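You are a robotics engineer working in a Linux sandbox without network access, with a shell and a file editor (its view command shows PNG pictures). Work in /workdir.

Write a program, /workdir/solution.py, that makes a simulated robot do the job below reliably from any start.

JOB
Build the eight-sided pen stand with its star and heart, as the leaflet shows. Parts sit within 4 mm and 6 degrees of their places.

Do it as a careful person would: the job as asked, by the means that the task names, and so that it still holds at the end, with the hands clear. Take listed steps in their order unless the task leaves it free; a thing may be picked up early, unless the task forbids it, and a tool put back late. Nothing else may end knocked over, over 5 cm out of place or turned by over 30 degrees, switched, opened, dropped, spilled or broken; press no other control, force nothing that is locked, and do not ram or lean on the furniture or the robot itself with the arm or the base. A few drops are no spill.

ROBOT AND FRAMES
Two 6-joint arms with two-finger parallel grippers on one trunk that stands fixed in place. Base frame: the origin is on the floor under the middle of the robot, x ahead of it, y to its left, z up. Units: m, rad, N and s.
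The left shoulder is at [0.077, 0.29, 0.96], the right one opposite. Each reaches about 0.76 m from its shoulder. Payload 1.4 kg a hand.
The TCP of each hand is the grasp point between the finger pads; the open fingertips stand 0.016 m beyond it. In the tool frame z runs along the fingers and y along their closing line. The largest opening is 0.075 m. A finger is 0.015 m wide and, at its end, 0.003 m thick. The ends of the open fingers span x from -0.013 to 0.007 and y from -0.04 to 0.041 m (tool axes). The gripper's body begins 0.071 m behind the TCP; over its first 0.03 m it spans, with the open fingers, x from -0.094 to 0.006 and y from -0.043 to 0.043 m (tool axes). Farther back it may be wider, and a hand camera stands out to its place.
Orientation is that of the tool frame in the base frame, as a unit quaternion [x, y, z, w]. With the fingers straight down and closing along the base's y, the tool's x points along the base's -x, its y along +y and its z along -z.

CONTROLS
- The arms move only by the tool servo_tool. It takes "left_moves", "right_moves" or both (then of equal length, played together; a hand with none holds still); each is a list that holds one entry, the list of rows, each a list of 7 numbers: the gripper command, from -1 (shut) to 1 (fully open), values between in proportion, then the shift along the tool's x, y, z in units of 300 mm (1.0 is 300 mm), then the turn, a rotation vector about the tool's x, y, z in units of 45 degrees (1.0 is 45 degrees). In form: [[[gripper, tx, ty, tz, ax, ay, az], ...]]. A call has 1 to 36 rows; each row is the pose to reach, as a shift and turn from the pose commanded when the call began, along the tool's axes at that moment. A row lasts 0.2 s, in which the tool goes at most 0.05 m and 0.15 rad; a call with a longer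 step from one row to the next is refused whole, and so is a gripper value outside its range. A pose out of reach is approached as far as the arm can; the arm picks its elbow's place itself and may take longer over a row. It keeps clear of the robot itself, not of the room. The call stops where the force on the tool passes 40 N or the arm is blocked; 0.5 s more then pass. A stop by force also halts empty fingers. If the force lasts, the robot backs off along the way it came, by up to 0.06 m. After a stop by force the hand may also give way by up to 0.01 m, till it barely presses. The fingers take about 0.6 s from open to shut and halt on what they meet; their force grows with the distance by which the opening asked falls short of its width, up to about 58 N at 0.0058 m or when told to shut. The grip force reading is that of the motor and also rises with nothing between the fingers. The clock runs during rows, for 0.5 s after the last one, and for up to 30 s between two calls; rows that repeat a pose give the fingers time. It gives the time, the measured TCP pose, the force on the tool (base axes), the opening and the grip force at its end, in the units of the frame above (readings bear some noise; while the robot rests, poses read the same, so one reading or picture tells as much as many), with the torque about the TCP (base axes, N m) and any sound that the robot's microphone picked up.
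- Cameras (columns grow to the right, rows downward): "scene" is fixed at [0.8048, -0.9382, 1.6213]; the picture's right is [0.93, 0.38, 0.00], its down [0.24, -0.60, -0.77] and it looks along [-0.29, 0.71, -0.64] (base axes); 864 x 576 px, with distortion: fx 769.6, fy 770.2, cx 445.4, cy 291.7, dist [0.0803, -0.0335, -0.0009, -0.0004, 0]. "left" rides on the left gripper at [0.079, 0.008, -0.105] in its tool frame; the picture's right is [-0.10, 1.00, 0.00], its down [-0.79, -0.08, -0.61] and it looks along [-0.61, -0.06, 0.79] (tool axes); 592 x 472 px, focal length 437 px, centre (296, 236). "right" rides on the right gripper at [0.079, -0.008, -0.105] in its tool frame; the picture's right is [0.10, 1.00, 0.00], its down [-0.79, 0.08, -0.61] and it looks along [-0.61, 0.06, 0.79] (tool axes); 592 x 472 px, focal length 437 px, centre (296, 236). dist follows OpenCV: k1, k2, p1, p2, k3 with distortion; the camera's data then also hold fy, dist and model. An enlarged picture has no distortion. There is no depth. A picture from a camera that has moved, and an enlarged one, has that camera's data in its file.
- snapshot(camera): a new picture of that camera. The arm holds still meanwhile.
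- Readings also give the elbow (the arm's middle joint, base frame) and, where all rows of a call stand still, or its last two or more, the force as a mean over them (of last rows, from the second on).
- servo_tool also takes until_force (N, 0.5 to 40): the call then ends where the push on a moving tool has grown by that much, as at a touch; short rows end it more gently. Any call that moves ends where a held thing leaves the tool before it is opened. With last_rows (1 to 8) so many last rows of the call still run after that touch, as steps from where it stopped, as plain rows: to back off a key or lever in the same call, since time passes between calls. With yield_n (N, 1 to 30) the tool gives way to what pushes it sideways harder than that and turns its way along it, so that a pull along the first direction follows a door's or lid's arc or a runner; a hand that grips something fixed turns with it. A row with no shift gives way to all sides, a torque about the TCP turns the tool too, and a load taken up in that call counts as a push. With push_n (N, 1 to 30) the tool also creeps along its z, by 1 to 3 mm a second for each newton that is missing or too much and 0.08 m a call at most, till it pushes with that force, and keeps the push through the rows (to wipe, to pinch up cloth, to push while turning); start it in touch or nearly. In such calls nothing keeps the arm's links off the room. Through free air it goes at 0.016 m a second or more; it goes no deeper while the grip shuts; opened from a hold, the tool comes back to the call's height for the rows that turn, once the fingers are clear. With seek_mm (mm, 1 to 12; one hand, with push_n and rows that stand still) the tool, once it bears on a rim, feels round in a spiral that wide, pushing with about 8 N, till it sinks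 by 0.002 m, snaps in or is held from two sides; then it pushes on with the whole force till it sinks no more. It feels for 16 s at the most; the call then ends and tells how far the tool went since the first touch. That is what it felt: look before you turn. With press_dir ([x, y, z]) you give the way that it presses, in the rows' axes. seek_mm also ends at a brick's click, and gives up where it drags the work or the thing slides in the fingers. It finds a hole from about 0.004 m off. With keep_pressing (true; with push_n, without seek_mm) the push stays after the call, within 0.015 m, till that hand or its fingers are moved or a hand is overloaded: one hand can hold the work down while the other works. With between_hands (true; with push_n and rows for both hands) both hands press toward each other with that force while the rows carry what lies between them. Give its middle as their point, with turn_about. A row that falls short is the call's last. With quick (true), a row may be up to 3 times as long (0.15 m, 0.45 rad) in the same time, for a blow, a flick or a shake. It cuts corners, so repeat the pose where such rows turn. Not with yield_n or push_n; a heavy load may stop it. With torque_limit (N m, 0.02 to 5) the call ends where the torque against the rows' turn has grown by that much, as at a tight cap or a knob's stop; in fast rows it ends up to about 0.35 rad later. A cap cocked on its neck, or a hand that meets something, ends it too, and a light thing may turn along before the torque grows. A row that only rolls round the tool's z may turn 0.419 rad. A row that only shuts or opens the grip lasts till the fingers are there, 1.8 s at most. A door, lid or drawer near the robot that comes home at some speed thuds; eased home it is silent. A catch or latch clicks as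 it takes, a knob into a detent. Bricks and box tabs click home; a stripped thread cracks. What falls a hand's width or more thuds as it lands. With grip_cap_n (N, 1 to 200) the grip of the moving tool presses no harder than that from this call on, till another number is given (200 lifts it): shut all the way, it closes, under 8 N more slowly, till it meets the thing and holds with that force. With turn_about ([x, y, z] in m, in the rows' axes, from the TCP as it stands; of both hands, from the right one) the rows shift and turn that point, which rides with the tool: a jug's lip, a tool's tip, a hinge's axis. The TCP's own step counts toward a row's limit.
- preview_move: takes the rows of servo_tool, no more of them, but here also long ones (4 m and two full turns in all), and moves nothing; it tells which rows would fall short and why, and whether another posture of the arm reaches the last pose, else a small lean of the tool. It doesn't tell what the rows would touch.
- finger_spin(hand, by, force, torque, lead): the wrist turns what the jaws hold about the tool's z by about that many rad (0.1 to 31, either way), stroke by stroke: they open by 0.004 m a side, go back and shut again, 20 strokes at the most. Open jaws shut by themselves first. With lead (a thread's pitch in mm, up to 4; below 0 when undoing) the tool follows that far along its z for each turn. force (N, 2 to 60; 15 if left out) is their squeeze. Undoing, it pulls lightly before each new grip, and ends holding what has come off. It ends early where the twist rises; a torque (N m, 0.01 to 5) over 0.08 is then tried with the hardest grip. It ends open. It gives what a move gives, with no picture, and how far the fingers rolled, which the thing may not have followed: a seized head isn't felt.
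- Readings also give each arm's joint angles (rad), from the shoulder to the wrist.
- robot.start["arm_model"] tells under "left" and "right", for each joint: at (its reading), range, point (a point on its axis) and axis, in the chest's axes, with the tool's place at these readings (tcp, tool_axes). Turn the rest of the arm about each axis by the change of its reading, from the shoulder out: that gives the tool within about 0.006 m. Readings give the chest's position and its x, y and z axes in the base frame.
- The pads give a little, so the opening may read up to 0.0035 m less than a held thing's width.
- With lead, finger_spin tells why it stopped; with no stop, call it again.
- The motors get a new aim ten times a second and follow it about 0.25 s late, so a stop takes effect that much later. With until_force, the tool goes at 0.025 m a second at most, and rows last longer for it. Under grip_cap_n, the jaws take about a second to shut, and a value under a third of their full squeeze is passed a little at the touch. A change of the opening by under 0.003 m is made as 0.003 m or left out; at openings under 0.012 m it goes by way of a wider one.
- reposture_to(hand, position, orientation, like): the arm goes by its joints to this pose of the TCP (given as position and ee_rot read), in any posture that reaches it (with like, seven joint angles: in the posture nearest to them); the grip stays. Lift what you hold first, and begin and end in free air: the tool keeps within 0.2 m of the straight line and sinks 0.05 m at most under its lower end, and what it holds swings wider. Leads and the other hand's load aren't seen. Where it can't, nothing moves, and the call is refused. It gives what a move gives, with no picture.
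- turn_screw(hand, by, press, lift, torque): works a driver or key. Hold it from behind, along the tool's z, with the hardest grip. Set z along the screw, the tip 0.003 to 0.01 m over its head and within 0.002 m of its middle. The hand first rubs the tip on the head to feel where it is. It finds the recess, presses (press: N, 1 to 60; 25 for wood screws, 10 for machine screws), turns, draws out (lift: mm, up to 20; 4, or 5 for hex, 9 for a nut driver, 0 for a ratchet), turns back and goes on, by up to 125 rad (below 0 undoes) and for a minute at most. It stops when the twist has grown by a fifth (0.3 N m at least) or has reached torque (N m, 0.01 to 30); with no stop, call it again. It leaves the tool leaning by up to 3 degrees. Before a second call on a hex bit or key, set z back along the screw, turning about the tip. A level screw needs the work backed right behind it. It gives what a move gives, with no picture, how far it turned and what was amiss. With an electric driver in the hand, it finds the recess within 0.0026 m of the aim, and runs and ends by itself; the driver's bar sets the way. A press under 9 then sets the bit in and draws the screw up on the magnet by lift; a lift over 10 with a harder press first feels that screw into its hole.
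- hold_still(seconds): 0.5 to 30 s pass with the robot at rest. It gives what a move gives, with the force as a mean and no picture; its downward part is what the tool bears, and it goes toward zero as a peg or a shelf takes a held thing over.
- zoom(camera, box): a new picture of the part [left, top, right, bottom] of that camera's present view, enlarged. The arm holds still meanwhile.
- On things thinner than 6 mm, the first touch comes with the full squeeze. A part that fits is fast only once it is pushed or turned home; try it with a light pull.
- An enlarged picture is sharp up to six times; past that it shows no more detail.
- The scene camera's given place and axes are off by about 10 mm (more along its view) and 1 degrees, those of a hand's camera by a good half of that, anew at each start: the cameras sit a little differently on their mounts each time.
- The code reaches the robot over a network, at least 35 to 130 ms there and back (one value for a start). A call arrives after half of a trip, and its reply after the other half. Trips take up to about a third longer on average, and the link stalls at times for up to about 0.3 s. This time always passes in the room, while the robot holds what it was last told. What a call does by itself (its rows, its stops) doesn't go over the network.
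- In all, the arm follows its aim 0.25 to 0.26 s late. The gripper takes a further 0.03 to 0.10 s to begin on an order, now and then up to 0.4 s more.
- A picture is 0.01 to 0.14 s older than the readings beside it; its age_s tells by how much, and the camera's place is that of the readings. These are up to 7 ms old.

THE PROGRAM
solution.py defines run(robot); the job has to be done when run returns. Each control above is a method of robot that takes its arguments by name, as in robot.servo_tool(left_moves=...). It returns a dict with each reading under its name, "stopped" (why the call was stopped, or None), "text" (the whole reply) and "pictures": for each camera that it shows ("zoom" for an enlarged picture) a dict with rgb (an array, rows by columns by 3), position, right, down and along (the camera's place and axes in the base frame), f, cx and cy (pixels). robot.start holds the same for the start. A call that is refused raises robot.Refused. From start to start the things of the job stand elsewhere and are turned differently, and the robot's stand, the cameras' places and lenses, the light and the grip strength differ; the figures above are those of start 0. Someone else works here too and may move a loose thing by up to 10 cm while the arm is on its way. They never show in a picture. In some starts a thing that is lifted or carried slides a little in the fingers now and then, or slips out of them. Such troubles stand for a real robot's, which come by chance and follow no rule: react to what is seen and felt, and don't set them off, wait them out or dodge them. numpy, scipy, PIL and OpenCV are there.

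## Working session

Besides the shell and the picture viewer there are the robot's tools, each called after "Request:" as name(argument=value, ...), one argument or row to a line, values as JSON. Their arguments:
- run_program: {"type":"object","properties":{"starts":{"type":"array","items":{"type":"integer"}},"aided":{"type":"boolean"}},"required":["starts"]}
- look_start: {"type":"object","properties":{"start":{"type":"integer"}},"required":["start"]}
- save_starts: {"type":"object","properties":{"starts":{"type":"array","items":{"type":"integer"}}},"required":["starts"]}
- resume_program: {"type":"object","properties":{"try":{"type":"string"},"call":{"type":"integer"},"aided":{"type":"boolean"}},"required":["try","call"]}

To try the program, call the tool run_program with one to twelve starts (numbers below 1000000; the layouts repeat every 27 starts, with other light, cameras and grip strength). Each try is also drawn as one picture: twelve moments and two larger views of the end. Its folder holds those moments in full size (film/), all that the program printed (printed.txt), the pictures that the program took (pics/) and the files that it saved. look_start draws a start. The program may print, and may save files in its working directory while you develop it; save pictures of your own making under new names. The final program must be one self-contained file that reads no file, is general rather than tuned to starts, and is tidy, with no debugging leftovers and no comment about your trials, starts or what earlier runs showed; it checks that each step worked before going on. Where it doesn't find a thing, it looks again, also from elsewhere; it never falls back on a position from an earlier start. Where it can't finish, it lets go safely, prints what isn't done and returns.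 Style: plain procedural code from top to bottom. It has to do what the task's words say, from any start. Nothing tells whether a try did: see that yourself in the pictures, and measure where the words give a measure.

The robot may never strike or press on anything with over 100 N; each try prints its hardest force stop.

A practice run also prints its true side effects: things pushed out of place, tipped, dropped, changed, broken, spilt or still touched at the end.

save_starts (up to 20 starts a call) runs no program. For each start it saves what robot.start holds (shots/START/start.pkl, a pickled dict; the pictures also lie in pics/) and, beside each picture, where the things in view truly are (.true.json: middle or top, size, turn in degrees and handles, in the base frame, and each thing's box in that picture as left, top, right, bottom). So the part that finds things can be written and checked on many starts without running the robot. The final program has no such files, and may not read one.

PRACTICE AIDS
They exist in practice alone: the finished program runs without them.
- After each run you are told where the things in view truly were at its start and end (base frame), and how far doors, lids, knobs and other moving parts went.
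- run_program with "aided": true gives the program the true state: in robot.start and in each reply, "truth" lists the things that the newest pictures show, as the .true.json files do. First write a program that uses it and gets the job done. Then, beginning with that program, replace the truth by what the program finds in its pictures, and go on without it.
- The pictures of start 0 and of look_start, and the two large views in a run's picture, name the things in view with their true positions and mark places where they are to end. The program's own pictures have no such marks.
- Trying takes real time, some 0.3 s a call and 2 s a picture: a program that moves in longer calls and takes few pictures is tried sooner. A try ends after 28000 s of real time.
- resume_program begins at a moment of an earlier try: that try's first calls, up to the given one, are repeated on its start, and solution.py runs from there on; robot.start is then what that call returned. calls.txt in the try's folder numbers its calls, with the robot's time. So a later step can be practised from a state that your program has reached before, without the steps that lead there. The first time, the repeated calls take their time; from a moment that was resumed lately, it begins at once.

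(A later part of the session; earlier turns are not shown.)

Request:
resume_program(
  try="007_start12",
  call=37,
)

```text
start 12: the program ran to its end; ended at 329 s after 79 calls; force stops 0; side effects: none; picture: runs/009_start12/film.png
truly, at the start (base frame, m): pen stand base middle [0.467, -0.109, 0.76], turned -135.0 degrees; card liner middle [0.583, -0.016, 0.776], turned 145.0 degrees; eight-sided rim middle [0.723, -0.273, 0.749], turned -109.0 degrees; card star middle [0.45, 0.111, 0.814], turned -42.0 degrees; card heart middle [0.493, 0.069, 0.784], turned -42.0 degrees; plain stave middle [0.325, -0.032, 0.803], turned -42.0 degrees; green stave middle [0.356, 0.003, 0.803], turned -42.0 degrees; plain stave middle [0.396, -0.033, 0.803], turned -42.0 degrees; green stave middle [0.365, -0.068, 0.803], turned -42.0 degrees; plain stave middle [0.427, 0.001, 0.803], turned -42.0 degrees; green stave middle [0.387, 0.037, 0.803], turned -42.0 degrees; plain stave middle [0.418, 0.071, 0.803], turned -42.0 degrees; green stave middle [0.458, 0.035, 0.803], turned -42.0 degrees; stave holder middle [0.405, 0.017, 0.75], turned -42.0 degrees; pen stand leaflet middle [0.723, 0.098, 0.873], turned -50.0 degrees
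truly, at the end (base frame, m): pen stand base middle [0.467, -0.109, 0.76], turned -135.0 degrees; card liner middle [0.583, -0.016, 0.776], turned 145.0 degrees; eight-sided rim middle [0.723, -0.273, 0.749], turned -109.0 degrees; card star middle [0.45, 0.111, 0.814], turned -42.0 degrees; card heart middle [0.493, 0.069, 0.784], turned -42.0 degrees; plain stave middle [0.325, -0.032, 0.803], turned -42.0 degrees; green stave middle [0.356, 0.003, 0.803], turned -42.0 degrees; plain stave middle [0.396, -0.033, 0.803], turned -42.0 degrees; green stave middle [0.365, -0.068, 0.803], turned -42.0 degrees; plain stave middle [0.427, 0.001, 0.803], turned -42.0 degrees; green stave middle [0.387, 0.037, 0.803], turned -42.0 degrees; plain stave middle [0.418, 0.071, 0.803], turned -42.0 degrees; green stave middle [0.458, 0.035, 0.803], turned -42.0 degrees; stave holder middle [0.405, 0.017, 0.75], turned -42.0 degrees; pen stand leaflet middle [0.723, 0.098, 0.873], turned -50.0 degrees
st position: [-0.0002, -0.0, 0.96]
chest axes: [[1.0, 0.0, 0.0], [0.0, 1.0, 0.0], [0.0, 0.0, 1.0]]
#40 pulse 1 [-0.   2.8 -2.6 -0.2 -0.  -0. ]
#41 pulse -1 [-1.7  0.4 -3.7  9.9 -1.5 -0.4]
#42 pulse 1.3 [ -0.8   9.6 -17.1  12.7  -0.8  -1.7]
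#43 pulse -1.3 [-0.1 -2.8  9.8 -0.3 -2.6 -5.1]
#44 pulse 1.6 [ -1.3  12.2 -14.    2.7  -3.3  -0.1]
#45 pulse -1.6 [-1.6 -9.4  8.5  4.7 -3.2 -2.5]
#46 pulse 2 [  2.9  19.3 -26.2  12.5   5.4   6.5]
#47 pulse -2 [-2.4 -7.8  0.2  3.7 -4.4 -1.6]
#48 pulse 2.4 [  2.1  24.  -22.7  18.4   3.7   1.1]
#49 pulse -2.4 [ -2.7 -18.8  10.6  -3.4  -4.5  -6.5]
#50 pulse 2.8 [ 3.5 23.3 -5.8  4.  -0.5  3.9]
#51 pulse -2.8 [ -5.1 -23.6  12.8 -13.8  -0.2  -1.3]
#52 pulse 3.3 [  4.   25.  -11.2  11.7   2.7   4. ]
#53 pulse -3.3 [ -5.7 -22.7  11.   -7.4  -3.5  -2.7]
#57 ramp 4 4 1 mean [ -3.7  -14.57  13.03 -12.43  -7.3   -4.42] sd [0.6  3.16 8.2  5.97 2.85 2.12]
#61 ramp 4 4 -1 mean [ 5.4  17.68 -9.42 11.68 10.25  5.58] sd [0.97 1.69 2.46 2.17 3.58 1.21]
#65 ramp 10 4 1 mean [ -4.03 -18.67  18.57 -17.98  -6.85  -6.43] sd [1.28 2.27 5.1  5.37 1.27 0.66]
#69 ramp 10 4 -1 mean [  4.72  21.57 -10.2   12.65   6.43   6.12] sd [1.53 5.23 7.14 5.55 2.73 1.57]
#73 ramp 24 4 1 mean [ -3.27 -17.27  14.1  -12.07  -4.2   -3.45] sd [1.75 2.31 5.49 4.62 3.61 0.79]
#77 ramp 24 4 -1 mean [  4.42  22.4  -10.38  11.05   7.62   3.52] sd [0.66 0.37 0.71 0.78 1.65 1.82]
#81 ramp 10 2.8 1 mean [ -5.83 -18.88  15.47 -11.67 -10.8   -7.23] sd [0.95 4.59 6.79 4.81 2.05 1.2 ]
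#85 ramp 10 2.8 -1 mean [ 4.17 18.25 -2.03  4.3   7.52  3.17] sd [0.53 1.1  2.25 3.06 0.99 1.27]
#91 shake 1 18 mean [ 0.2   2.07  1.33  0.1   0.35 -1.77] sd [0.75 2.7  3.59 2.59 2.28 1.56]
#97 shake 1 34 mean [-0.3   1.03  0.52  0.9  -0.75 -1.2 ] sd [0.83 2.08 2.87 2.92 2.67 1.56]
#103 shake 1.4 34 mean [-0.32  1.3   2.13  0.27 -0.72 -1.93] sd [0.32 1.65 3.15 2.1  1.64 1.91]
#105 stair 0.25 [ 0.4 -0.8  5.9 -3.9  1.  -1.2]
#106 stair 0.5 [ 0.7  0.9  3.1 -1.1  0.4 -0.7]
#107 stair 0.75 [ 2.7 -0.3  7.  -6.2  2.3 -0.2]
#108 stair 1.0 [  4.    8.8 -10.3   4.    3.2   3.5]
#109 stair 1.25 [  3.5  11.  -10.6   3.2  -0.3   2.3]
#110 stair 1.5 [  4.8  23.8 -30.9  18.1   1.8   3.6]
#111 stair 1.75 [  6.   28.  -33.7  21.8   2.3   3.5]
#112 stair 2.0 [ 11.6  33.3 -34.5  18.6  14.1   6.8]
#113 stair 2.25 [ 12.9  37.8 -40.   17.1  14.    8. ]
#114 stair 2.5 [ 14.5  45.2 -48.3  22.5  15.9  11.7]
#115 stair 2.75 [ 15.1  52.4 -56.4  27.8  14.3  11.8]
#116 stair 3.0 [ 16.1  55.1 -56.7  27.8  15.8  12.3]
#116 120s
```

```bash
cd /workdir && ls && wc -l src/* dev/* && cat src/a_geo.py src/b_shapes.py
```

```text
dev
pics
runs
shots
solution.py
src
start0
tmp
   60 src/a_geo.py
   99 src/b_shapes.py
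  222 src/c_vision.py
   60 src/d_arm.py
  129 src/e_robot.py
  101 src/f_space.py
  140 src/g_look.py
   54 src/h_start.py
   77 src/i_handle.py
   93 dev/base0.py
    6 dev/build.py
   46 dev/geo1.py
   82 dev/geo2.py
   13 dev/geo3.py
   38 dev/harness.py
   16 dev/kin.py
   25 dev/lib.py
   14 dev/mont.py
   28 dev/z1.py
 1303 total
from types import SimpleNamespace

import cv2
import numpy as np
from scipy.optimize import least_squares
from scipy.spatial import cKDTree
from scipy.spatial.transform import Rotation

MM = 0.001
DEG = np.pi / 180
UP = np.array([0.0, 0.0, 1.0])


# ---------------------------------------------------------------- poses

def rot(vector):
    return Rotation.from_rotvec(vector).as_matrix()


def rotvec(matrix):
    return Rotation.from_matrix(matrix[:3, :3]).as_rotvec()


def pose(position=(0, 0, 0), axes=np.eye(3)):
    result = np.eye(4)
    result[:3, :3] = axes
    result[:3, 3] = position
    return result


def shift(x=0.0, y=0.0, z=0.0):
    return pose((x, y, z))


def turn(x=0.0, y=0.0, z=0.0):
    return pose(axes=rot((x, y, z)))


def inv(frame):
    return pose(-frame[:3, :3].T @ frame[:3, 3], frame[:3, :3].T)


def carry(frame, points):
    return np.asarray(points) @ frame[:3, :3].T + frame[:3, 3]


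def wrap(angle, period=2 * np.pi):
    return (angle + period / 2) % period - period / 2


def yaw_of(frame):
    return np.arctan2(frame[1, 0], frame[0, 0])


def lean_of(frame):
    return np.arccos(np.clip(frame[2, 2], -1, 1))


def unit(vectors):
    return vectors / np.maximum(np.linalg.norm(vectors, axis=-1, keepdims=True), 1e-12)


# ---------------------------------------------------------------- shapes of the parts (outlines in mm)

OTHER, DARK, MAGENTA, PINK, RED, WOOD, PALE, YELLOW, GREEN, STRIPED, EITHER = range(11)
SHOWS_AS = np.eye(11, dtype=np.float32)
SHOWS_AS[STRIPED, [WOOD, PALE, YELLOW]] = SHOWS_AS[EITHER, [PALE, GREEN]] = 1
SHOWS_AS[WOOD, PALE] = SHOWS_AS[PALE, WOOD] = 0.4
SHOWS_AS[MAGENTA, PINK] = 0.6
SHOWS_AS[PINK, MAGENTA] = SHOWS_AS[PINK, RED] = 0.2
STANDING = turn(x=90 * DEG)


def prism(outline, low, high, colour, frame=np.eye(4)):
    """A convex solid: its bounding planes, and points along its edges with their directions."""
    outline = np.asarray(outline, float) * MM
    low, high = low * MM, high * MM
    sides = np.roll(outline, -1, 0) - outline
    normals = unit(sides[:, ::-1] * [1, -1])
    normals *= np.sign(((outline - outline.mean(0)) * normals).sum())
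    planes = np.r_[np.c_[normals, np.zeros(len(outline)), -(normals * outline).sum(1)],
                   [[0, 0, 1, -high], [0, 0, -1, low]]]
    edges = [(np.r_[corner, z], np.r_[side, 0]) for corner, side in zip(outline, sides) for z in (low, high)]
    edges += [(np.r_[corner, low], (high - low) * UP) for corner in outline]
    points, ways = [], []
    for start, way in edges:
        count = max(1, round(np.linalg.norm(way) / (2.5 * MM)))
        points += [start + way * (k + 0.5) / count for k in range(count)]
        ways += [way] * count
    points = carry(frame, points)
    middle = (points.min(0) + points.max(0)) / 2
    return dict(planes=planes @ inv(frame), points=points, ways=unit(np.array(ways)) @ frame[:3, :3].T,
                middle=middle, radius=np.linalg.norm(points - middle, axis=1).max() + 2 * MM, colour=colour)


def box(x0, x1, y0, y1):
    return [(x0, y0), (x1, y0), (x1, y1), (x0, y1)]


def circle(radius, count=32, centre=(0, 0)):
    angles = (np.arange(count) + 0.5) * 2 * np.pi / count
    return np.c_[np.cos(angles), np.sin(angles)] * radius + centre


def octagon_wall(inner, outer, low, high, colour):
    slope = np.tan(22.5 * DEG)
    side = [(inner, -inner * slope), (outer, -outer * slope), (outer, outer * slope), (inner, inner * slope)]
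    return [prism(side, low, high, colour, turn(z=k * 45 * DEG)) for k in range(8)]


def base_shape():
    """The origin lies on the table, under the middle of the ring; the block lies toward -x."""
    post = [(29.3, 10.15), (34.8, 10.15), (34.8, 14.41), (31.78, 17.43), (27.9, 13.54)]
    return ([prism(box(-104, 52, -52, 52), 0, 12.7, STRIPED), prism(box(-94, -62, -42, 42), 12.7, 28.8, WOOD),
             prism(circle(29.3 / np.cos(22.5 * DEG), 8), 12.7, 28.7, WOOD),
             prism(circle(24.5, 16), 28.7, 37, WOOD), prism(circle(21.7, 16), 37, 40.7, WOOD)]
            + [prism(post, 12.7, 28.7, WOOD, turn(z=k * 45 * DEG)) for k in range(8)]
            + octagon_wall(34.8, 42, 12.7, 28.7, MAGENTA))


def stave_shape(colour, width=19.5, thick=4, length=114):
    """The origin is the middle of the foot; the faces look along y."""
    radius = width / 4
    angles = np.linspace(0, np.pi, 6)
    stick = np.r_[[(-radius, 0), (radius, 0)], np.c_[np.cos(angles), np.sin(angles)] * radius + (0, length - radius)]
    return [prism(stick + (side * radius, 0), -thick / 2, thick / 2, colour, STANDING) for side in (-1, 1)]


def star_shape():
    tips = [26.8 * np.array([np.sin(a), np.cos(a)]) for a in np.arange(5) * 72 * DEG]
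    dips = [11.5 * np.array([np.sin(a), np.cos(a)]) for a in (np.arange(5) * 72 + 36) * DEG]
    return [prism(box(-4.75, 4.75, 0, 105), -1, 1, PALE, STANDING)] + [
        prism(np.array([(0, 0), dips[k - 1], tips[k], dips[k]]) + (0, 110.2), -2.5, 2.5, YELLOW, STANDING)
        for k in range(5)]


def heart_shape():
    lobe = np.array([(0, 42), (13, 54), (18.5, 62), (19.5, 68), (17, 74.5), (10, 77), (3.5, 74.5), (0, 69)])
    return [prism(box(-4.75, 4.75, 0, 55), -1, 1, PALE, STANDING)] + [
        prism(lobe * (side, 1), -2.5, 2.5, RED, STANDING) for side in (-1, 1)]


SHAPES = dict(base=base_shape(), holder=[prism(box(-52, 52, -112, 112), 0, 20, WOOD)],
              liner=[prism(circle(28.05, 40), 0, 72, PINK)],
              rim=octagon_wall(26.7, 36, 12, 18, MAGENTA) + octagon_wall(36, 40, 0, 17.5, MAGENTA),
              plain=stave_shape(PALE), green=stave_shape(GREEN), stave=stave_shape(EITHER),
              star=star_shape(), heart=heart_shape())

TABLE = 0.74
HOLDER_SLOTS = [(x, y) for y in (-92, -46, 0, 46) for x in (-27, 27)]


def in_holder(x, y):
    return shift(x * MM, (y + 0.3) * MM, 6 * MM) @ turn(x=-2.7 * DEG)


def full_holder(frame):
    return ([("holder", frame), ("star", frame @ in_holder(-30, 96)), ("heart", frame @ in_holder(30, 96))]
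            + [("stave", frame @ in_holder(*slot)) for slot in HOLDER_SLOTS])
```

```bash
cd /workdir && cat src/c_vision.py src/d_arm.py
```

```text
# ---------------------------------------------------------------- matching shapes with pictures
# A view holds a picture, its colour classes and its camera. A thing is a pair (kind, pose).

def white_of(rgb):
    pixels = rgb.reshape(-1, 3).astype(np.float32)
    level = pixels.sum(1)
    return np.median(pixels[(level >= np.median(level)) & (pixels.max(1) < 252)], 0)


def make_view(picture, white):
    rgb = cv2.GaussianBlur(picture["rgb"].astype(np.float32), (0, 0), 0.7) / white
    hue, strength, light = cv2.split(cv2.cvtColor(rgb, cv2.COLOR_RGB2HSV))
    hue = (hue + 180) % 360 - 180
    classes = np.select(
        [(light < 0.12) | ((light < 0.45) & (strength < 0.3)), strength < 0.19, hue < -80, hue < -37, hue < -12,
         hue < 14, (hue > 43) & (hue < 60) & (strength > 0.7), hue < 38, hue < 68, hue < 150],
        [DARK, OTHER, OTHER, MAGENTA, PINK, RED, YELLOW, WOOD, PALE, GREEN], OTHER).astype(np.uint8)
    left, _, right = np.linalg.svd(np.c_[picture["right"], picture["down"], picture["along"]])
    return dict(rgb=rgb, classes=classes, f=picture["f"], centre=np.array([picture["cx"], picture["cy"]]) - 0.5,
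                size=np.array(classes.shape[::-1]), camera=pose(picture["position"], left @ right))


def project(view, points):
    seen = carry(inv(view["camera"]), points)
    return view["centre"] + view["f"] * seen[..., :2] / np.maximum(seen[..., 2:], 0.005)


def rays_of(view, pixels):
    flat = (pixels - view["centre"]) / view["f"]
    return unit(np.c_[flat, np.ones(len(flat))]) @ view["camera"][:3, :3].T


def within(view, pixels, margin=0):
    return ((pixels >= margin) & (pixels <= view["size"] - 1 - margin)).all(-1)


def classes_at(view, pixels):
    spot = np.clip(np.rint(pixels).astype(int), 0, view["size"] - 1)
    return view["classes"][spot[..., 1], spot[..., 0]]


def trace(view, pixels, things):
    """Distance, colour and number of the first thing that each pixel's ray meets."""
    rays = rays_of(view, pixels)
    depth, colour, owner = np.full(len(rays), np.inf), np.full(len(rays), OTHER), np.full(len(rays), -1)
    for number, (kind, frame) in enumerate(things):
        eye, ways = carry(inv(frame), view["camera"][:3, 3]), rays @ frame[:3, :3]
        for solid in SHAPES[kind]:
            middle = solid["middle"] - eye
            near = np.flatnonzero(ways @ middle > np.sqrt(max(middle @ middle - solid["radius"] ** 2, 0)))
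            slope = ways[near] @ solid["planes"][:, :3].T + 1e-12
            reach = -(solid["planes"][:, :3] @ eye + solid["planes"][:, 3]) / slope
            enter, leave = np.where(slope < 0, reach, 0).max(1), np.where(slope > 0, reach, 9).min(1)
            hit = (enter < leave) & (enter < depth[near])
            depth[near[hit]], colour[near[hit]], owner[near[hit]] = enter[hit], solid["colour"], number
    return depth, colour, owner


def outline_of(view, things, others):
    """Visible edge points of the things at which two colours meet, with those colours."""
    points = np.vstack([carry(frame, solid["points"]) for kind, frame in things for solid in SHAPES[kind]])
    ways = np.vstack([solid["ways"] @ frame[:3, :3].T for kind, frame in things for solid in SHAPES[kind]])
    pixels = project(view, points)
    keep = within(view, pixels, 2)
    points, ways, pixels = points[keep], ways[keep], pixels[keep]
    normals = unit(project(view, points + 1e-4 * ways) - pixels)[:, ::-1] * [1, -1]
    distance = np.linalg.norm(points - view["camera"][:3, 3], axis=1)
    step = normals * (0.06 * MM * view["f"] / distance)[:, None]
    depth, colour, _ = (x.reshape(2, -1) for x in trace(view, np.r_[pixels - step, pixels + step], things + others))
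    keep = (colour[0] != colour[1]) & (np.abs(depth.min(0) - distance) < 2.5 * MM)
    return points[keep], normals[keep], colour[0, keep], colour[1, keep]


def find_edges(view, outline, reach):
    """Looks across each edge point for the change between its two colours. Gives offsets and weights."""
    points, normals, before, after = outline
    step = max(0.5, reach / 20)
    gap = max(2, round(2 / step))
    count = int(reach / step) + 3 * gap
    offsets = np.arange(-count, count + 1) * step
    spots = (project(view, points)[:, None] + offsets[None, :, None] * normals[:, None]).astype(np.float32)
    seen = classes_at(view, spots)
    first, second = SHOWS_AS[before[:, None], seen], SHOWS_AS[after[:, None], seen]
    lit = seen != DARK
    first, second = (np.where((before == OTHER)[:, None], np.maximum(first, 0.6 * lit * (second == 0)), first),
                     np.where((after == OTHER)[:, None], np.maximum(second, 0.6 * lit * (first == 0)), second))
    fits = (np.roll(first, gap, 1) + np.roll(first, 2 * gap, 1)) * (np.roll(second, -gap, 1) + np.roll(second, -2 * gap, 1)) / 4
    colours = cv2.remap(view["rgb"], spots[..., 0], spots[..., 1], cv2.INTER_LINEAR, borderMode=cv2.BORDER_REPLICATE)
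    slope = np.linalg.norm(np.roll(colours, -2, 1) - np.roll(colours, 2, 1), axis=2)
    peak = (slope >= np.roll(slope, 1, 1)) & (slope > np.roll(slope, -1, 1)) & (np.abs(offsets) <= reach)
    score = peak * fits * np.minimum(slope / 0.15, 1) * np.sqrt(slope) * np.exp(-0.7 * (offsets / reach) ** 2)
    rows, best = np.arange(len(points)), np.clip(score.argmax(1), 1, len(offsets) - 2)
    a, b, c = slope[rows, best - 1], slope[rows, best], slope[rows, best + 1]
    found = offsets[best] + step * np.clip(0.5 * (a - c) / np.minimum(a - 2 * b + c, -1e-6), -1, 1)
    return found, (score[rows, best] > 0) * fits[rows, best] * np.minimum(b / 0.1, 1)


def fit(views, things, others, reaches, spread):
    """Moves the things as one body till their edges match the views.

    Reaches are the search widths of the rounds, in m; spread is how far the first thing's pose may be off
    (three shifts, three turns, in its own axes). Gives the motion and the share of edge points that match.
    """
    origin, change = things[0][1], np.zeros(6)
    share = 0.0
    for reach in reaches:
        here = origin @ pose(change[:3], rot(change[3:]))
        slopes, errors, weights, widths = [np.zeros((0, 6))], [[]], [[]], [[]]
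        for view in views:
            outline = outline_of(view, moved(here @ inv(origin), things), others)
            points, normals = outline[:2]
            if len(points) < 4:
                continue
            pixels = project(view, points)
            scale = view["f"] / np.linalg.norm(points - view["camera"][:3, 3], axis=1).mean()
            found, weight = find_edges(view, outline, max(reach * scale, 1.5))
            nudges = [origin @ pose(x[:3], rot(x[3:])) @ inv(here) for x in change + 1e-5 * np.eye(6)]
            slopes.append(np.array([((project(view, carry(nudge, points)) - pixels) * normals).sum(1)
                                    for nudge in nudges]).T / (1e-5 * scale))
            errors.append(found / scale)
            weights.append(weight)
            widths.append(np.full(len(points), max(reach / 4, 0.4 / scale)))
        slopes, errors, weights, widths = (np.concatenate(x) for x in (slopes, errors, weights, widths))
        if (weights > 0).sum() < 8:
            return np.eye(4), 0.0
        step, stiffness = np.zeros(6), 1 / np.square(spread)
        for softness in (4, 2, 1, 1, 1, 1):
            trust = weights / (1 + ((errors - slopes @ step) / (softness * widths)) ** 2) ** 2 / (3 * widths) ** 2
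            step = np.linalg.solve(slopes.T * trust @ slopes + np.diag(stiffness), slopes.T @ (trust * errors) - stiffness * change)
        change += step
        share = np.mean((weights > 0.1) & (np.abs(errors - slopes @ step) < 2.5 * widths))
    return origin @ pose(change[:3], rot(change[3:])) @ inv(origin), share


def points_of(things, every=5):
    return np.vstack([carry(frame, solid["points"][::every]) for kind, frame in things for solid in SHAPES[kind]])


def slide(view, things, others, reach):
    """The shift in pixels, up to reach, that lays the things' colours best over the picture, and its merit."""
    corners = project(view, points_of(things))
    low, high = np.maximum(corners.min(0), -reach), np.minimum(corners.max(0), view["size"] + reach)
    if (high - low).min() < 4:
        return np.zeros(2), 0.0
    cell = max(1.5, np.sqrt(np.prod(high - low)) / 70)
    low, high = low - 3 * cell, high + 3 * cell
    grid = np.stack(np.meshgrid(np.arange(low[0], high[0], cell), np.arange(low[1], high[1], cell)), -1)
    _, colour, owner = (x.reshape(grid.shape[:2]) for x in trace(view, grid.reshape(-1, 2), things + others))
    own = (owner >= 0) & (owner < len(things))
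    count = int(reach / cell) + 1
    wide = np.stack(np.meshgrid(*(low[i] + cell * np.arange(-count, grid.shape[1 - i] + count) for i in (0, 1))), -1)
    seen, valid = classes_at(view, wide), within(view, wide)
    score, full = np.zeros((2 * count + 1, 2 * count + 1), np.float32), 1e-6
    for wanted in np.unique(colour[own]):
        mask = own & (colour == wanted)
        unlike = (cv2.dilate(mask.astype(np.uint8), np.ones((7, 7))) > 0) & (SHOWS_AS[colour] @ SHOWS_AS[wanted] < 0.9)
        template = (mask - 0.6 * unlike * min(1, mask.sum() / max(unlike.sum(), 1))) / np.sqrt(mask.sum() + 30)
        shown = np.where(valid & (seen != DARK), SHOWS_AS[wanted, seen], 0.3)
        score += cv2.matchTemplate(shown.astype(np.float32), template.astype(np.float32), cv2.TM_CCORR)
        full += template[mask].sum()
    offsets = np.stack(np.meshgrid(*[np.arange(-count, count + 1) * cell] * 2), -1)
    best = np.unravel_index((score - 0.05 * full * np.square(offsets / reach).sum(-1)).argmax(), score.shape)
    return offsets[best], score[best] / full


def distance_to(view, things):
    return np.linalg.norm(np.mean([frame[:3, 3] for _, frame in things], 0) - view["camera"][:3, 3])


def reaches_for(doubt):
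    return [r * MM for r in (12, 8, 6, 4, 3, 2, 1.2, 0.8) if r * MM <= max(doubt / 2.5, 3 * MM)]


def on_level(view, pixel, height):
    ray, eye = rays_of(view, np.array([pixel]))[0], view["camera"][:3, 3]
    return eye + ray * (height - eye[2]) / min(ray[2], -0.05)


def moved(motion, things):
    return [(kind, motion @ frame) for kind, frame in things]


def slide_level(view, things, others, doubt):
    """The level shift, up to doubt (m), that lays the things best over the picture, and its merit."""
    offset, merit = slide(view, things, others, doubt * view["f"] / distance_to(view, things))
    middle = things[0][1][:3, 3]
    return pose(on_level(view, project(view, middle) + offset, middle[2]) - middle), merit


def aim_camera(view, things, others, doubt):
    """Corrects the view's camera, which may be off by doubt (m, at the things), so that the things match."""
    if doubt > 4 * MM:
        x, y = slide(view, things, others, doubt * view["f"] / distance_to(view, things))[0] / view["f"]
        view["camera"] = view["camera"] @ turn(y, -x, 0)
    motion, share = fit([view], things, others, reaches_for(doubt), [doubt] * 3 + [min(doubt / 0.3, 4 * DEG)] * 3)
    view["camera"] = inv(motion) @ view["camera"]
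    return share


def search(view, things, others, colour, period):
    """Tries things that stand on a level at every patch of a colour. Gives the motions, the likeliest first."""
    origin = things[0][1]
    own = np.vstack([carry(frame, solid["points"]) for kind, frame in things for solid in SHAPES[kind]
                     if solid["colour"] == colour])
    middle, span = own.mean(0), np.ptp(own, axis=0)[:2].max()
    patches = cv2.morphologyEx((view["classes"] == colour).astype(np.uint8), cv2.MORPH_CLOSE, np.ones((3, 3)))
    _, _, stats, centres = cv2.connectedComponentsWithStats(patches)
    tries = []
    for (_, _, width, height, area), centre in zip(stats[1:], centres[1:]):
        spot = on_level(view, centre, middle[2])
        size = span * view["f"] / np.linalg.norm(spot - view["camera"][:3, 3])
        if area < 0.03 * size ** 2 or not 0.4 * size < max(width, height) < 2.5 * size or np.hypot(*spot[:2]) > 1.0:
            continue
        turns = []
        for angle in np.arange(0, period, min(15 * DEG, 0.03 / span)):
            motion = pose(spot) @ turn(z=angle - yaw_of(origin)) @ pose(-middle)
            step, merit = slide_level(view, moved(motion, things), others, max(0.4 * span, 0.05))
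            turns.append((merit, step @ motion))
        tries.append(max(turns, key=lambda entry: entry[0]))
    return [motion for merit, motion in sorted(tries, key=lambda entry: -entry[0]) if merit > 0.3]


# ---------------------------------------------------------------- the arms' geometry and its errors

SIDE = dict(right=1, left=-1)
JOINT_LOW = np.array([-2.583, -1.536, 0.035, -1.536, 0.035, -2.059])
JOINT_HIGH = np.array([3.019, 2.059, 3.054, 1.536, 3.107, 2.059])
UPPER_ARM, FOREARM, FOREARM_SET, WRIST_LINK = 0.264, 0.245, 0.06, 0.074
TCP_FROM_WRIST = np.array([0.044, 0, 0.1663])
# An arm's errors: six joint offsets, the shift and turn of its camera, the shift and turn of its foot.
ERROR_SPREAD = np.r_[[0.04] * 6, [0.006] * 3, [0.01] * 3, [0.015] * 3, [0.004] * 3]


def shoulder(hand):
    return np.array([0.06, -0.3 * SIDE[hand], 0.96])


def about(axis, angle, position=(0, 0, 0)):
    result = np.eye(4)
    i, j = (axis + 1) % 3, (axis + 2) % 3
    result[i, i] = result[j, j] = np.cos(angle)
    result[j, i], result[i, j] = np.sin(angle), -np.sin(angle)
    result[:3, 3] = position
    return result


def forward(hand, q):
    side = SIDE[hand]
    return (about(2, side * q[0], shoulder(hand)) @ about(1, q[1], (0.02, 0, 0)) @ about(1, q[2], (0, 0, UPPER_ARM))
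            @ about(1, q[3], (-FOREARM_SET, 0, FOREARM)) @ about(0, side * (q[4] - np.pi / 2), (0, 0, WRIST_LINK))
            @ about(2, side * q[5]) @ pose(TCP_FROM_WRIST))


def backward(hand, frame):
    """The joint angles for a tool pose, and how much farther the elbow could stretch."""
    side = SIDE[hand]
    wrist = frame[:3, 3] - frame[:3, :3] @ TCP_FROM_WRIST - shoulder(hand)
    bearing = np.arctan2(wrist[1], wrist[0])
    axes = (about(2, -bearing) @ frame)[:3, :3]
    pitch = np.arctan2(axes[0, 2], axes[2, 2]) % (2 * np.pi)
    out = np.hypot(*wrist[:2]) - 0.02 - WRIST_LINK * np.sin(pitch)
    high = wrist[2] - WRIST_LINK * np.cos(pitch)
    lower, kink = np.hypot(FOREARM, FOREARM_SET), np.arctan2(FOREARM_SET, FOREARM)
    bend = np.arccos(np.clip((out ** 2 + high ** 2 - UPPER_ARM ** 2 - lower ** 2) / (2 * UPPER_ARM * lower), -1, 1))
    lift = np.arctan2(out, high) - np.arctan2(lower * np.sin(bend), UPPER_ARM + lower * np.cos(bend))
    q = [side * bearing, lift, bend + kink, pitch - lift - bend - kink,
         np.pi / 2 + side * np.arcsin(np.clip(-axes[1, 2], -1, 1)), side * np.arctan2(axes[1, 0], axes[1, 1])]
    return np.array(q), UPPER_ARM + lower - np.hypot(out, high)


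def foot_of(errors):
    return pose(errors[12:15], rot(errors[15:18]))


def true_tool(hand, q, errors):
    return foot_of(errors) @ forward(hand, q + errors[:6])


def true_mount(mount, errors):
    return mount @ pose(errors[6:9], rot(errors[9:12]))
```

```bash
cd /workdir && cat src/e_robot.py src/f_space.py src/g_look.py
```

```text
# ---------------------------------------------------------------- moving the arms

job = SimpleNamespace()
SHAKE = np.array([0.012, 0.03, -0.03, 0.025, 0.012, 0.012])
FULL_OPENING = 0.075


class Stuck(Exception):
    """A step cannot be finished."""


def call(control, **arguments):
    reply = getattr(job.robot, control)(**arguments)
    if "left_position" in reply:
        job.reading = reply
    return reply


def read_tool(hand):
    return pose(job.reading[hand + "_position"], Rotation.from_quat(job.reading[hand + "_ee_rot"]).as_matrix())


def joints(hand):
    return backward(hand, read_tool(hand))[0]


def tool_at(hand, q):
    return true_tool(hand, q, job.arms[hand].errors)


def tool(hand):
    return tool_at(hand, joints(hand))


def opening(hand):
    return job.reading[hand + "_width"]


def joints_for(hand, frame):
    """The joint readings at which the tool truly has this pose, and the margin (m) by which it is in reach."""
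    errors = job.arms[hand].errors
    q, slack = backward(hand, inv(foot_of(errors)) @ frame)
    q = q - errors[:6]
    wrist = np.hypot(*(carry(frame, -TCP_FROM_WRIST) - shoulder(hand))[:2])
    stretch = backward(hand, forward(hand, q))[1] if q[2] > 0.3 else -0.01
    return q, min(slack, stretch, 0.1 * np.minimum(q - JOINT_LOW, JOINT_HIGH - q).min(), wrist - 0.17)


def hand_pose(point, heading, tilt):
    """The TCP at a point; the fingers, leaning by tilt from straight down, point along the heading and close across it."""
    return pose(point) @ turn(z=heading) @ turn(y=-tilt) @ np.diag([-1.0, 1, -1, 1])


def bearing(hand, point):
    return np.arctan2(*(point - shoulder(hand))[1::-1])


def play(hand, path, **options):
    """Sends joint angles as rows. Gives the reason of a stop, or None."""
    arm = job.arms[hand]
    while len(path):
        steps = [inv(forward(hand, arm.aim)) @ forward(hand, q) for q in path[:36]]
        count = next((k for k, step in enumerate(steps) if np.linalg.norm(rotvec(step)) > 2.6), len(steps))
        rows = [[float(x) for x in (arm.grip, *step[:3, 3] / 0.3, *rotvec(step) / (45 * DEG))] for step in steps[:count]]
        reply = call("servo_tool", **{hand + "_moves": [rows]}, **options)
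        arm.aim, path = path[count - 1], path[count:]
        if reply["stopped"] or "out of reach" in reply["text"]:
            arm.aim = joints(hand)
            return reply["stopped"] or "out of reach"
    return None


def eased(count):
    return (1 - np.cos(np.pi * np.arange(1, count + 1) / count)) / 2


def gap_between(first, second):
    return np.linalg.norm((second - first)[:3, 3]), np.linalg.norm(rotvec(inv(first) @ second))


def between(first, second, part):
    return pose(first[:3, 3] + part * (second - first)[:3, 3], first[:3, :3] @ rot(part * rotvec(inv(first) @ second)))


def paced(hand, curve, pace):
    """Joint angles along a curve (from 0 to 1), eased, with at most pace (m) or 3 * pace (rad) a row."""
    frames = [forward(hand, curve(part)) for part in np.linspace(0, 1, 21)]
    fastest = max(max(far, turned / 3) for far, turned in map(gap_between, frames, frames[1:])) * 20
    return [curve(part) for part in eased(max(2, int(np.ceil(fastest * np.pi / 2 / pace))))]


def straight(hand, start, goal, pace):
    first = tool_at(hand, start)
    return paced(hand, lambda part: joints_for(hand, between(first, goal, part))[0], pace)


def glide(hand, goal, pace=0.015, **options):
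    return play(hand, straight(hand, job.arms[hand].aim, goal, pace), **options)


def shaken(q, strength=1.0, count=18):
    """Rows that wiggle ever less about a posture, so that the joints' friction doesn't hold them off it."""
    return [q + SHAKE * strength * (-1) ** k * (1 - k / count) for k in range(count + 1)]


def settle(hand, goal, within_mm=1.5, tries=3):
    """Brings the tool to a nearby pose in spite of the friction."""
    arm = job.arms[hand]
    wanted = joints_for(hand, goal)[0]
    for attempt in range(tries):
        command = wanted + arm.sag
        stopped = play(hand, straight(hand, arm.aim, tool_at(hand, command), 0.012) + shaken(command))
        if stopped:
            return stopped
        far, turned = gap_between(tool(hand), goal)
        arm.sag = np.clip(arm.sag + 0.6 * (wanted - joints(hand)), -0.04, 0.04)
        if max(far, 0.1 * turned) < within_mm * MM:
            break
    return None


def grip(hand, width, force=200, rows=4):
    """Sets the fingers' opening and the most that they squeeze. Gives the opening that they reach."""
    arm = job.arms[hand]
    arm.grip = float(np.clip(2 * width / FULL_OPENING - 1, -1, 1))
    play(hand, [arm.aim] * rows, grip_cap_n=force)
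    return opening(hand)


# ---------------------------------------------------------------- keeping clear of things

HULLS = dict(
    base=[prism(box(-104, 52, -52, 52), 0, 13, 0), prism(box(-94, -62, -42, 42), 0, 29, 0),
          prism(circle(45.5, 8), 0, 29, 0), prism(circle(26, 8), 0, 41, 0)],
    holder=SHAPES["holder"], liner=[prism(circle(29, 12), 0, 72, 0)], rim=[prism(circle(43.3, 8), 0, 18, 0)],
    star=[prism(box(-5, 5, -2, 2), 0, 90, 0), prism(box(-26, 26, -2.5, 2.5), 88, 137, 0)],
    heart=[prism(box(-5, 5, -2, 2), 0, 45, 0), prism(box(-20, 20, -2.5, 2.5), 42, 77, 0)],
    **{kind: [prism(box(-10, 10, -2, 2), 0, 114, 0)] for kind in ("plain", "green", "stave")})
BLADE = [(15.5, -6), (8, -13), (0, -21), (-10, -31), (-20, -42), (-33, -60), (-44, -97)]


def hand_points(width):
    """Points on the fingers, the gripper's body, the wrist and the camera, in the tool's axes."""
    points = [(x, side * (width / MM / 2 + thick), z) for z, edge in BLADE for side in (-1, 1)
              for x in np.linspace(edge, 5.5, int(2 - edge / 16)) for thick in (0, 3 + 0.33 * (15.5 - z))]
    points += [(x, y, z) for x in np.linspace(-97, 7, 6) for y in np.linspace(-43, 43, 5) for z in (-56, -85)]
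    points += [(x, y, z) for x, y in circle(29, 8, (-44, 0)) for z in (-110, -135, -160, -190)]
    points += [(x, 0, -124) for x in (0, 20, 40, 60)]
    points += [(81 + x, y, -123 + z) for x, z in ((15, 0), (0, 15), (-15, 0), (0, -15)) for y in (-18, 0, 18)]
    return np.array(points) * MM


def hull_points(things):
    return np.vstack([carry(frame, hull["points"][::4]) for kind, frame in things for hull in HULLS[kind]])


def gaps_to(points, things):
    """How far each point is at least from the things."""
    gaps = np.full(len(points), 0.2)
    for kind, frame in things:
        for hull in HULLS[kind]:
            near = np.flatnonzero(np.linalg.norm(points - carry(frame, hull["middle"]), axis=1) < hull["radius"] + 0.05)
            planes = hull["planes"] @ inv(frame)
            gaps[near] = np.minimum(gaps[near], (points[near] @ planes[:, :3].T + planes[:, 3]).max(1))
    return gaps


def other_hand(hand):
    return "left" if hand == "right" else "right"


def things_of(names):
    return [(job.kinds[name], job.poses[name]) for name in names]


def standing(*but):
    """The names of the things whose place is known, apart from those in a hand."""
    return [name for name in job.poses if name not in but and all(name != arm.load for arm in job.arms.values())]


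def loaded_points(hand, width):
    arm = job.arms[hand]
    load = [hull_points([(job.kinds[arm.load], arm.hold)])] if arm.load else []
    return np.vstack([hand_points(width)] + load)


def clearances(hand, frames, width, but=()):
    """For each tool pose, the least gap from the hand and its load to the things, the table and the other hand."""
    own = loaded_points(hand, width)
    points = np.vstack([carry(frame, own) for frame in frames])
    other = other_hand(hand)
    neighbour = cKDTree(carry(tool(other), loaded_points(other, opening(other))))
    gaps = np.minimum(gaps_to(points, things_of(standing(*but))), points[:, 2] - TABLE)
    gaps = np.minimum(gaps, neighbour.query(points, distance_upper_bound=0.08)[0] - 0.025)
    return gaps.reshape(len(frames), -1).min(1)


def raised(hand, frame, height, back):
    """The pose lifted, and drawn toward the shoulder by back or by as much more as its reach asks."""
    inward = -turn(z=bearing(hand, frame[:3, 3]))[:3, 0]
    choices = [pose(height * UP + inward * (back + more)) @ frame for more in np.arange(0, 0.2, 0.01)]
    return next((choice for choice in choices if joints_for(hand, choice)[1] > 0.003), frame)


def travel(hand, goal, pace=0.04):
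    """Goes to a pose in free air, over or round what is in the way."""
    arm = job.arms[hand]
    start, width = tool_at(hand, arm.aim), opening(hand)
    if joints_for(hand, goal)[1] < 0:
        raise Stuck(f"the {hand} hand cannot reach a pose that it needs")
    needed = min(0.02, clearances(hand, [start, goal], width).min() - 2 * MM)
    routes = []
    for level, back in [(0, 0)] + [(level, back) for back in (0, 0.06, 0.14) for level in (0.86, 0.9, 0.94, 0.98, 1.02)]:
        ends = [raised(hand, end, max(level - end[2, 3], 0), back) for end in (start, goal)]
        first, last = (joints_for(hand, end)[0] for end in ends)
        route = paced(hand, lambda part: first + part * (last - first), pace)
        if level:
            route = straight(hand, arm.aim, ends[0], 0.6 * pace) + route + straight(hand, last, goal, 0.6 * pace)
        else:
            route = paced(hand, lambda part: arm.aim + part * (joints_for(hand, goal)[0] - arm.aim), pace)
        fine = [q for a, b in zip([arm.aim] + route, route) for q in ((a + b) / 2, b)]
        routes.append((clearances(hand, [tool_at(hand, q) for q in fine], width).min(), route))
        if routes[-1][0] >= needed:
            break
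    gap, route = max(routes, key=lambda entry: entry[0])
    if gap < min(needed, 4 * MM):
        raise Stuck(f"the {hand} hand finds no free way")
    return play(hand, route)


# ---------------------------------------------------------------- looking, and learning the arms' errors

FINGERTIPS = np.array([(4.5, -39.5, 16), (4.5, 40.5, 16)]) * MM
CLEAR_RAY = np.array([-np.sin(21 * DEG), 0, np.cos(21 * DEG)])
LEVEL = [0.02, 0.02, 1.5 * MM, 0.2 * DEG, 0.2 * DEG, 10 * DEG]
KEY_COLOUR = dict(holder=WOOD, base=MAGENTA, rim=MAGENTA, liner=PINK)
PERIOD = dict(holder=2 * np.pi, base=2 * np.pi, rim=45 * DEG, liner=1 * DEG)


def camera_pose(camera):
    if camera == "scene":
        return job.scene_camera
    arm = job.arms[camera]
    return tool(camera) @ true_mount(arm.mount, arm.errors)


def look(camera, points=None, margin=0.0):
    """A view of these points with a margin (m) round them, or of all that the camera sees."""
    whole = dict(job.lenses[camera], camera=camera_pose(camera))
    low, high = np.zeros(2), whole["size"].astype(float)
    if points is not None:
        pixels = np.clip(project(whole, points), low, high)
        pad = 6 + margin * whole["f"] / np.linalg.norm(np.mean(points, 0) - whole["camera"][:3, 3])
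        half = high * np.clip(((np.ptp(pixels, axis=0) + 2 * pad) / high).max(), 1 / 6, 1) / 2
        middle = np.clip((pixels.min(0) + pixels.max(0)) / 2, half, high - half)
        low, high = middle - half, middle + half
    reply = call("zoom", camera=camera, box=[int(round(x)) for x in (*low, *high)])
    return dict(make_view(reply["pictures"]["zoom"], whole["white"]), camera=camera_pose(camera))


def view_pose(hand, target, heading, tilt, distance):
    """A tool pose from which the hand's camera sees the target clear of the fingers."""
    frame = hand_pose(target, heading, tilt)
    return frame @ pose(-job.arms[hand].mount[:3, 3] - distance * CLEAR_RAY)


def calibrate(hand):
    """Fits the arm's errors to where its camera was seen to be, and to where it sees its own fingertips."""
    arm = job.arms[hand]

    def misfits(errors):
        mount = true_mount(arm.mount, errors)
        found = [errors / ERROR_SPREAD]
        for q, camera, point in arm.sightings:
            slip = true_tool(hand, q, errors) @ mount @ inv(camera)
            found += [(carry(slip, point) - point) / MM, rotvec(slip) / (0.4 * DEG)]
        if arm.tips is not None:
            seen = carry(inv(mount), FINGERTIPS)
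            found.append((seen[:, :2] / seen[:, 2:] - arm.tips).ravel() / 0.002)
        return np.concatenate(found)

    arm.errors = least_squares(misfits, arm.errors, x_scale=ERROR_SPREAD, loss="soft_l1", f_scale=2.0, max_nfev=8).x


def find_fingertips(hand, view):
    """Where the open fingers end in the hand's own picture, as directions; None if they don't stand out."""
    own = dict(view, camera=true_mount(job.arms[hand].mount, job.arms[hand].errors))
    _, patches = cv2.connectedComponents((view["classes"] == DARK).astype(np.uint8))
    tips = []
    for tip in FINGERTIPS:
        column, row = project(own, tip + (-10 * MM, 0.2 * tip[1], -40 * MM)).astype(int)
        rows, columns = np.nonzero((patches == patches[row, column]) & (patches > 0))
        near = np.abs(columns - project(own, tip)[0]) < 50
        if not near.any():
            return None
        top = near & (rows <= rows[near].min() + 1)
        tips.append((columns[top].mean(), rows[near].min()))
        if np.ptp(columns[top]) > 12 or np.linalg.norm(tips[-1] - project(own, tip)) > 60:
            return None
    return (np.array(tips) - view["centre"]) / view["f"]


def sight(hand, view, names, doubt):
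    """Learns from a hand's view of things whose places are known. Gives whether they matched."""
    things = things_of(names)
    if aim_camera(view, things, things_of(standing(*names)), doubt) < 0.4:
        return False
    points = points_of(things)
    point = points[within(view, project(view, points))].mean(0)
    arm = job.arms[hand]
    arm.sightings = arm.sightings[:6] + arm.sightings[6:][-12:] + [(joints(hand), view["camera"], point)]
    calibrate(hand)
    return True


def learn_arm(hand, names):
    """Views the things from several sides to learn the arm's errors."""
    arm = job.arms[hand]
    target = np.mean([job.poses[name][:3, 3] for name in names[:2]], 0) + 0.04 * UP
    tips = []
    for swing, tilt, distance in ((0, 10, 0.33), (50, 15, 0.33), (25, 30, 0.36), (-25, 25, 0.36), (-55, 5, 0.33), (0, 25, 0.31)):
        goals = [view_pose(hand, target, bearing(hand, target) + swing * DEG, (tilt + more) * DEG, distance) for more in (0, 10, -10, 20, -20)]
        goals = [goal for goal in goals if joints_for(hand, goal)[1] > 0.01 and clearances(hand, [goal], FULL_OPENING)[0] > 0.045]
        if not goals:
            continue
        travel(hand, goals[0])
        view = look(hand)
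        tips += [found for found in [find_fingertips(hand, view)] if found is not None]
        arm.tips = np.median(tips, 0) if tips else None
        sight(hand, view, names, 0.03 if arm.sightings else 0.06)
    if len(arm.sightings) < 3 or arm.tips is None:
        raise Stuck(f"the {hand} camera does not make out the parts")


def refit(camera, names, doubt, spread=LEVEL, margin=0.01):
    """Measures things that stand on a level near their last known place. Gives their motion and how well they match."""
    things, others = things_of(names), things_of(standing(*names))
    view = look(camera, points_of(things), doubt + margin)
    step = slide_level(view, things, others, doubt)[0] if doubt > 4 * MM else np.eye(4)
    motion, share = fit([view], moved(step, things), others, reaches_for(min(doubt, 0.015)), spread)
    return motion @ step, share


def displace(names, motion):
    for name in names:
        job.poses[name] = motion @ job.poses[name]


def find(names):
    """Finds the first thing, and those that stand in it, in the scene camera: near their last place, else anywhere."""
    kind = job.kinds[names[0]]
    before = {name: job.poses[name] for name in names}
    if names[0] in job.seen:
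        motion, share = refit("scene", names, 0.025)
        if share > 0.55:
            displace(names, motion)
            return True
    guesses = search(look("scene"), things_of(names), things_of([name for name in standing(*names) if name in job.seen]),
                     KEY_COLOUR[kind], PERIOD[kind])
    for guess in guesses[:3]:
        displace(names, guess)
        motion, share = refit("scene", names, 0.015, [0.02, 0.02, 0.01, 1 * DEG, 1 * DEG, 10 * DEG] if kind == "holder" else LEVEL)
        if share > 0.5:
            displace(names, motion)
            job.seen.update(names)
            return True
        job.poses.update(before)
    return False
```

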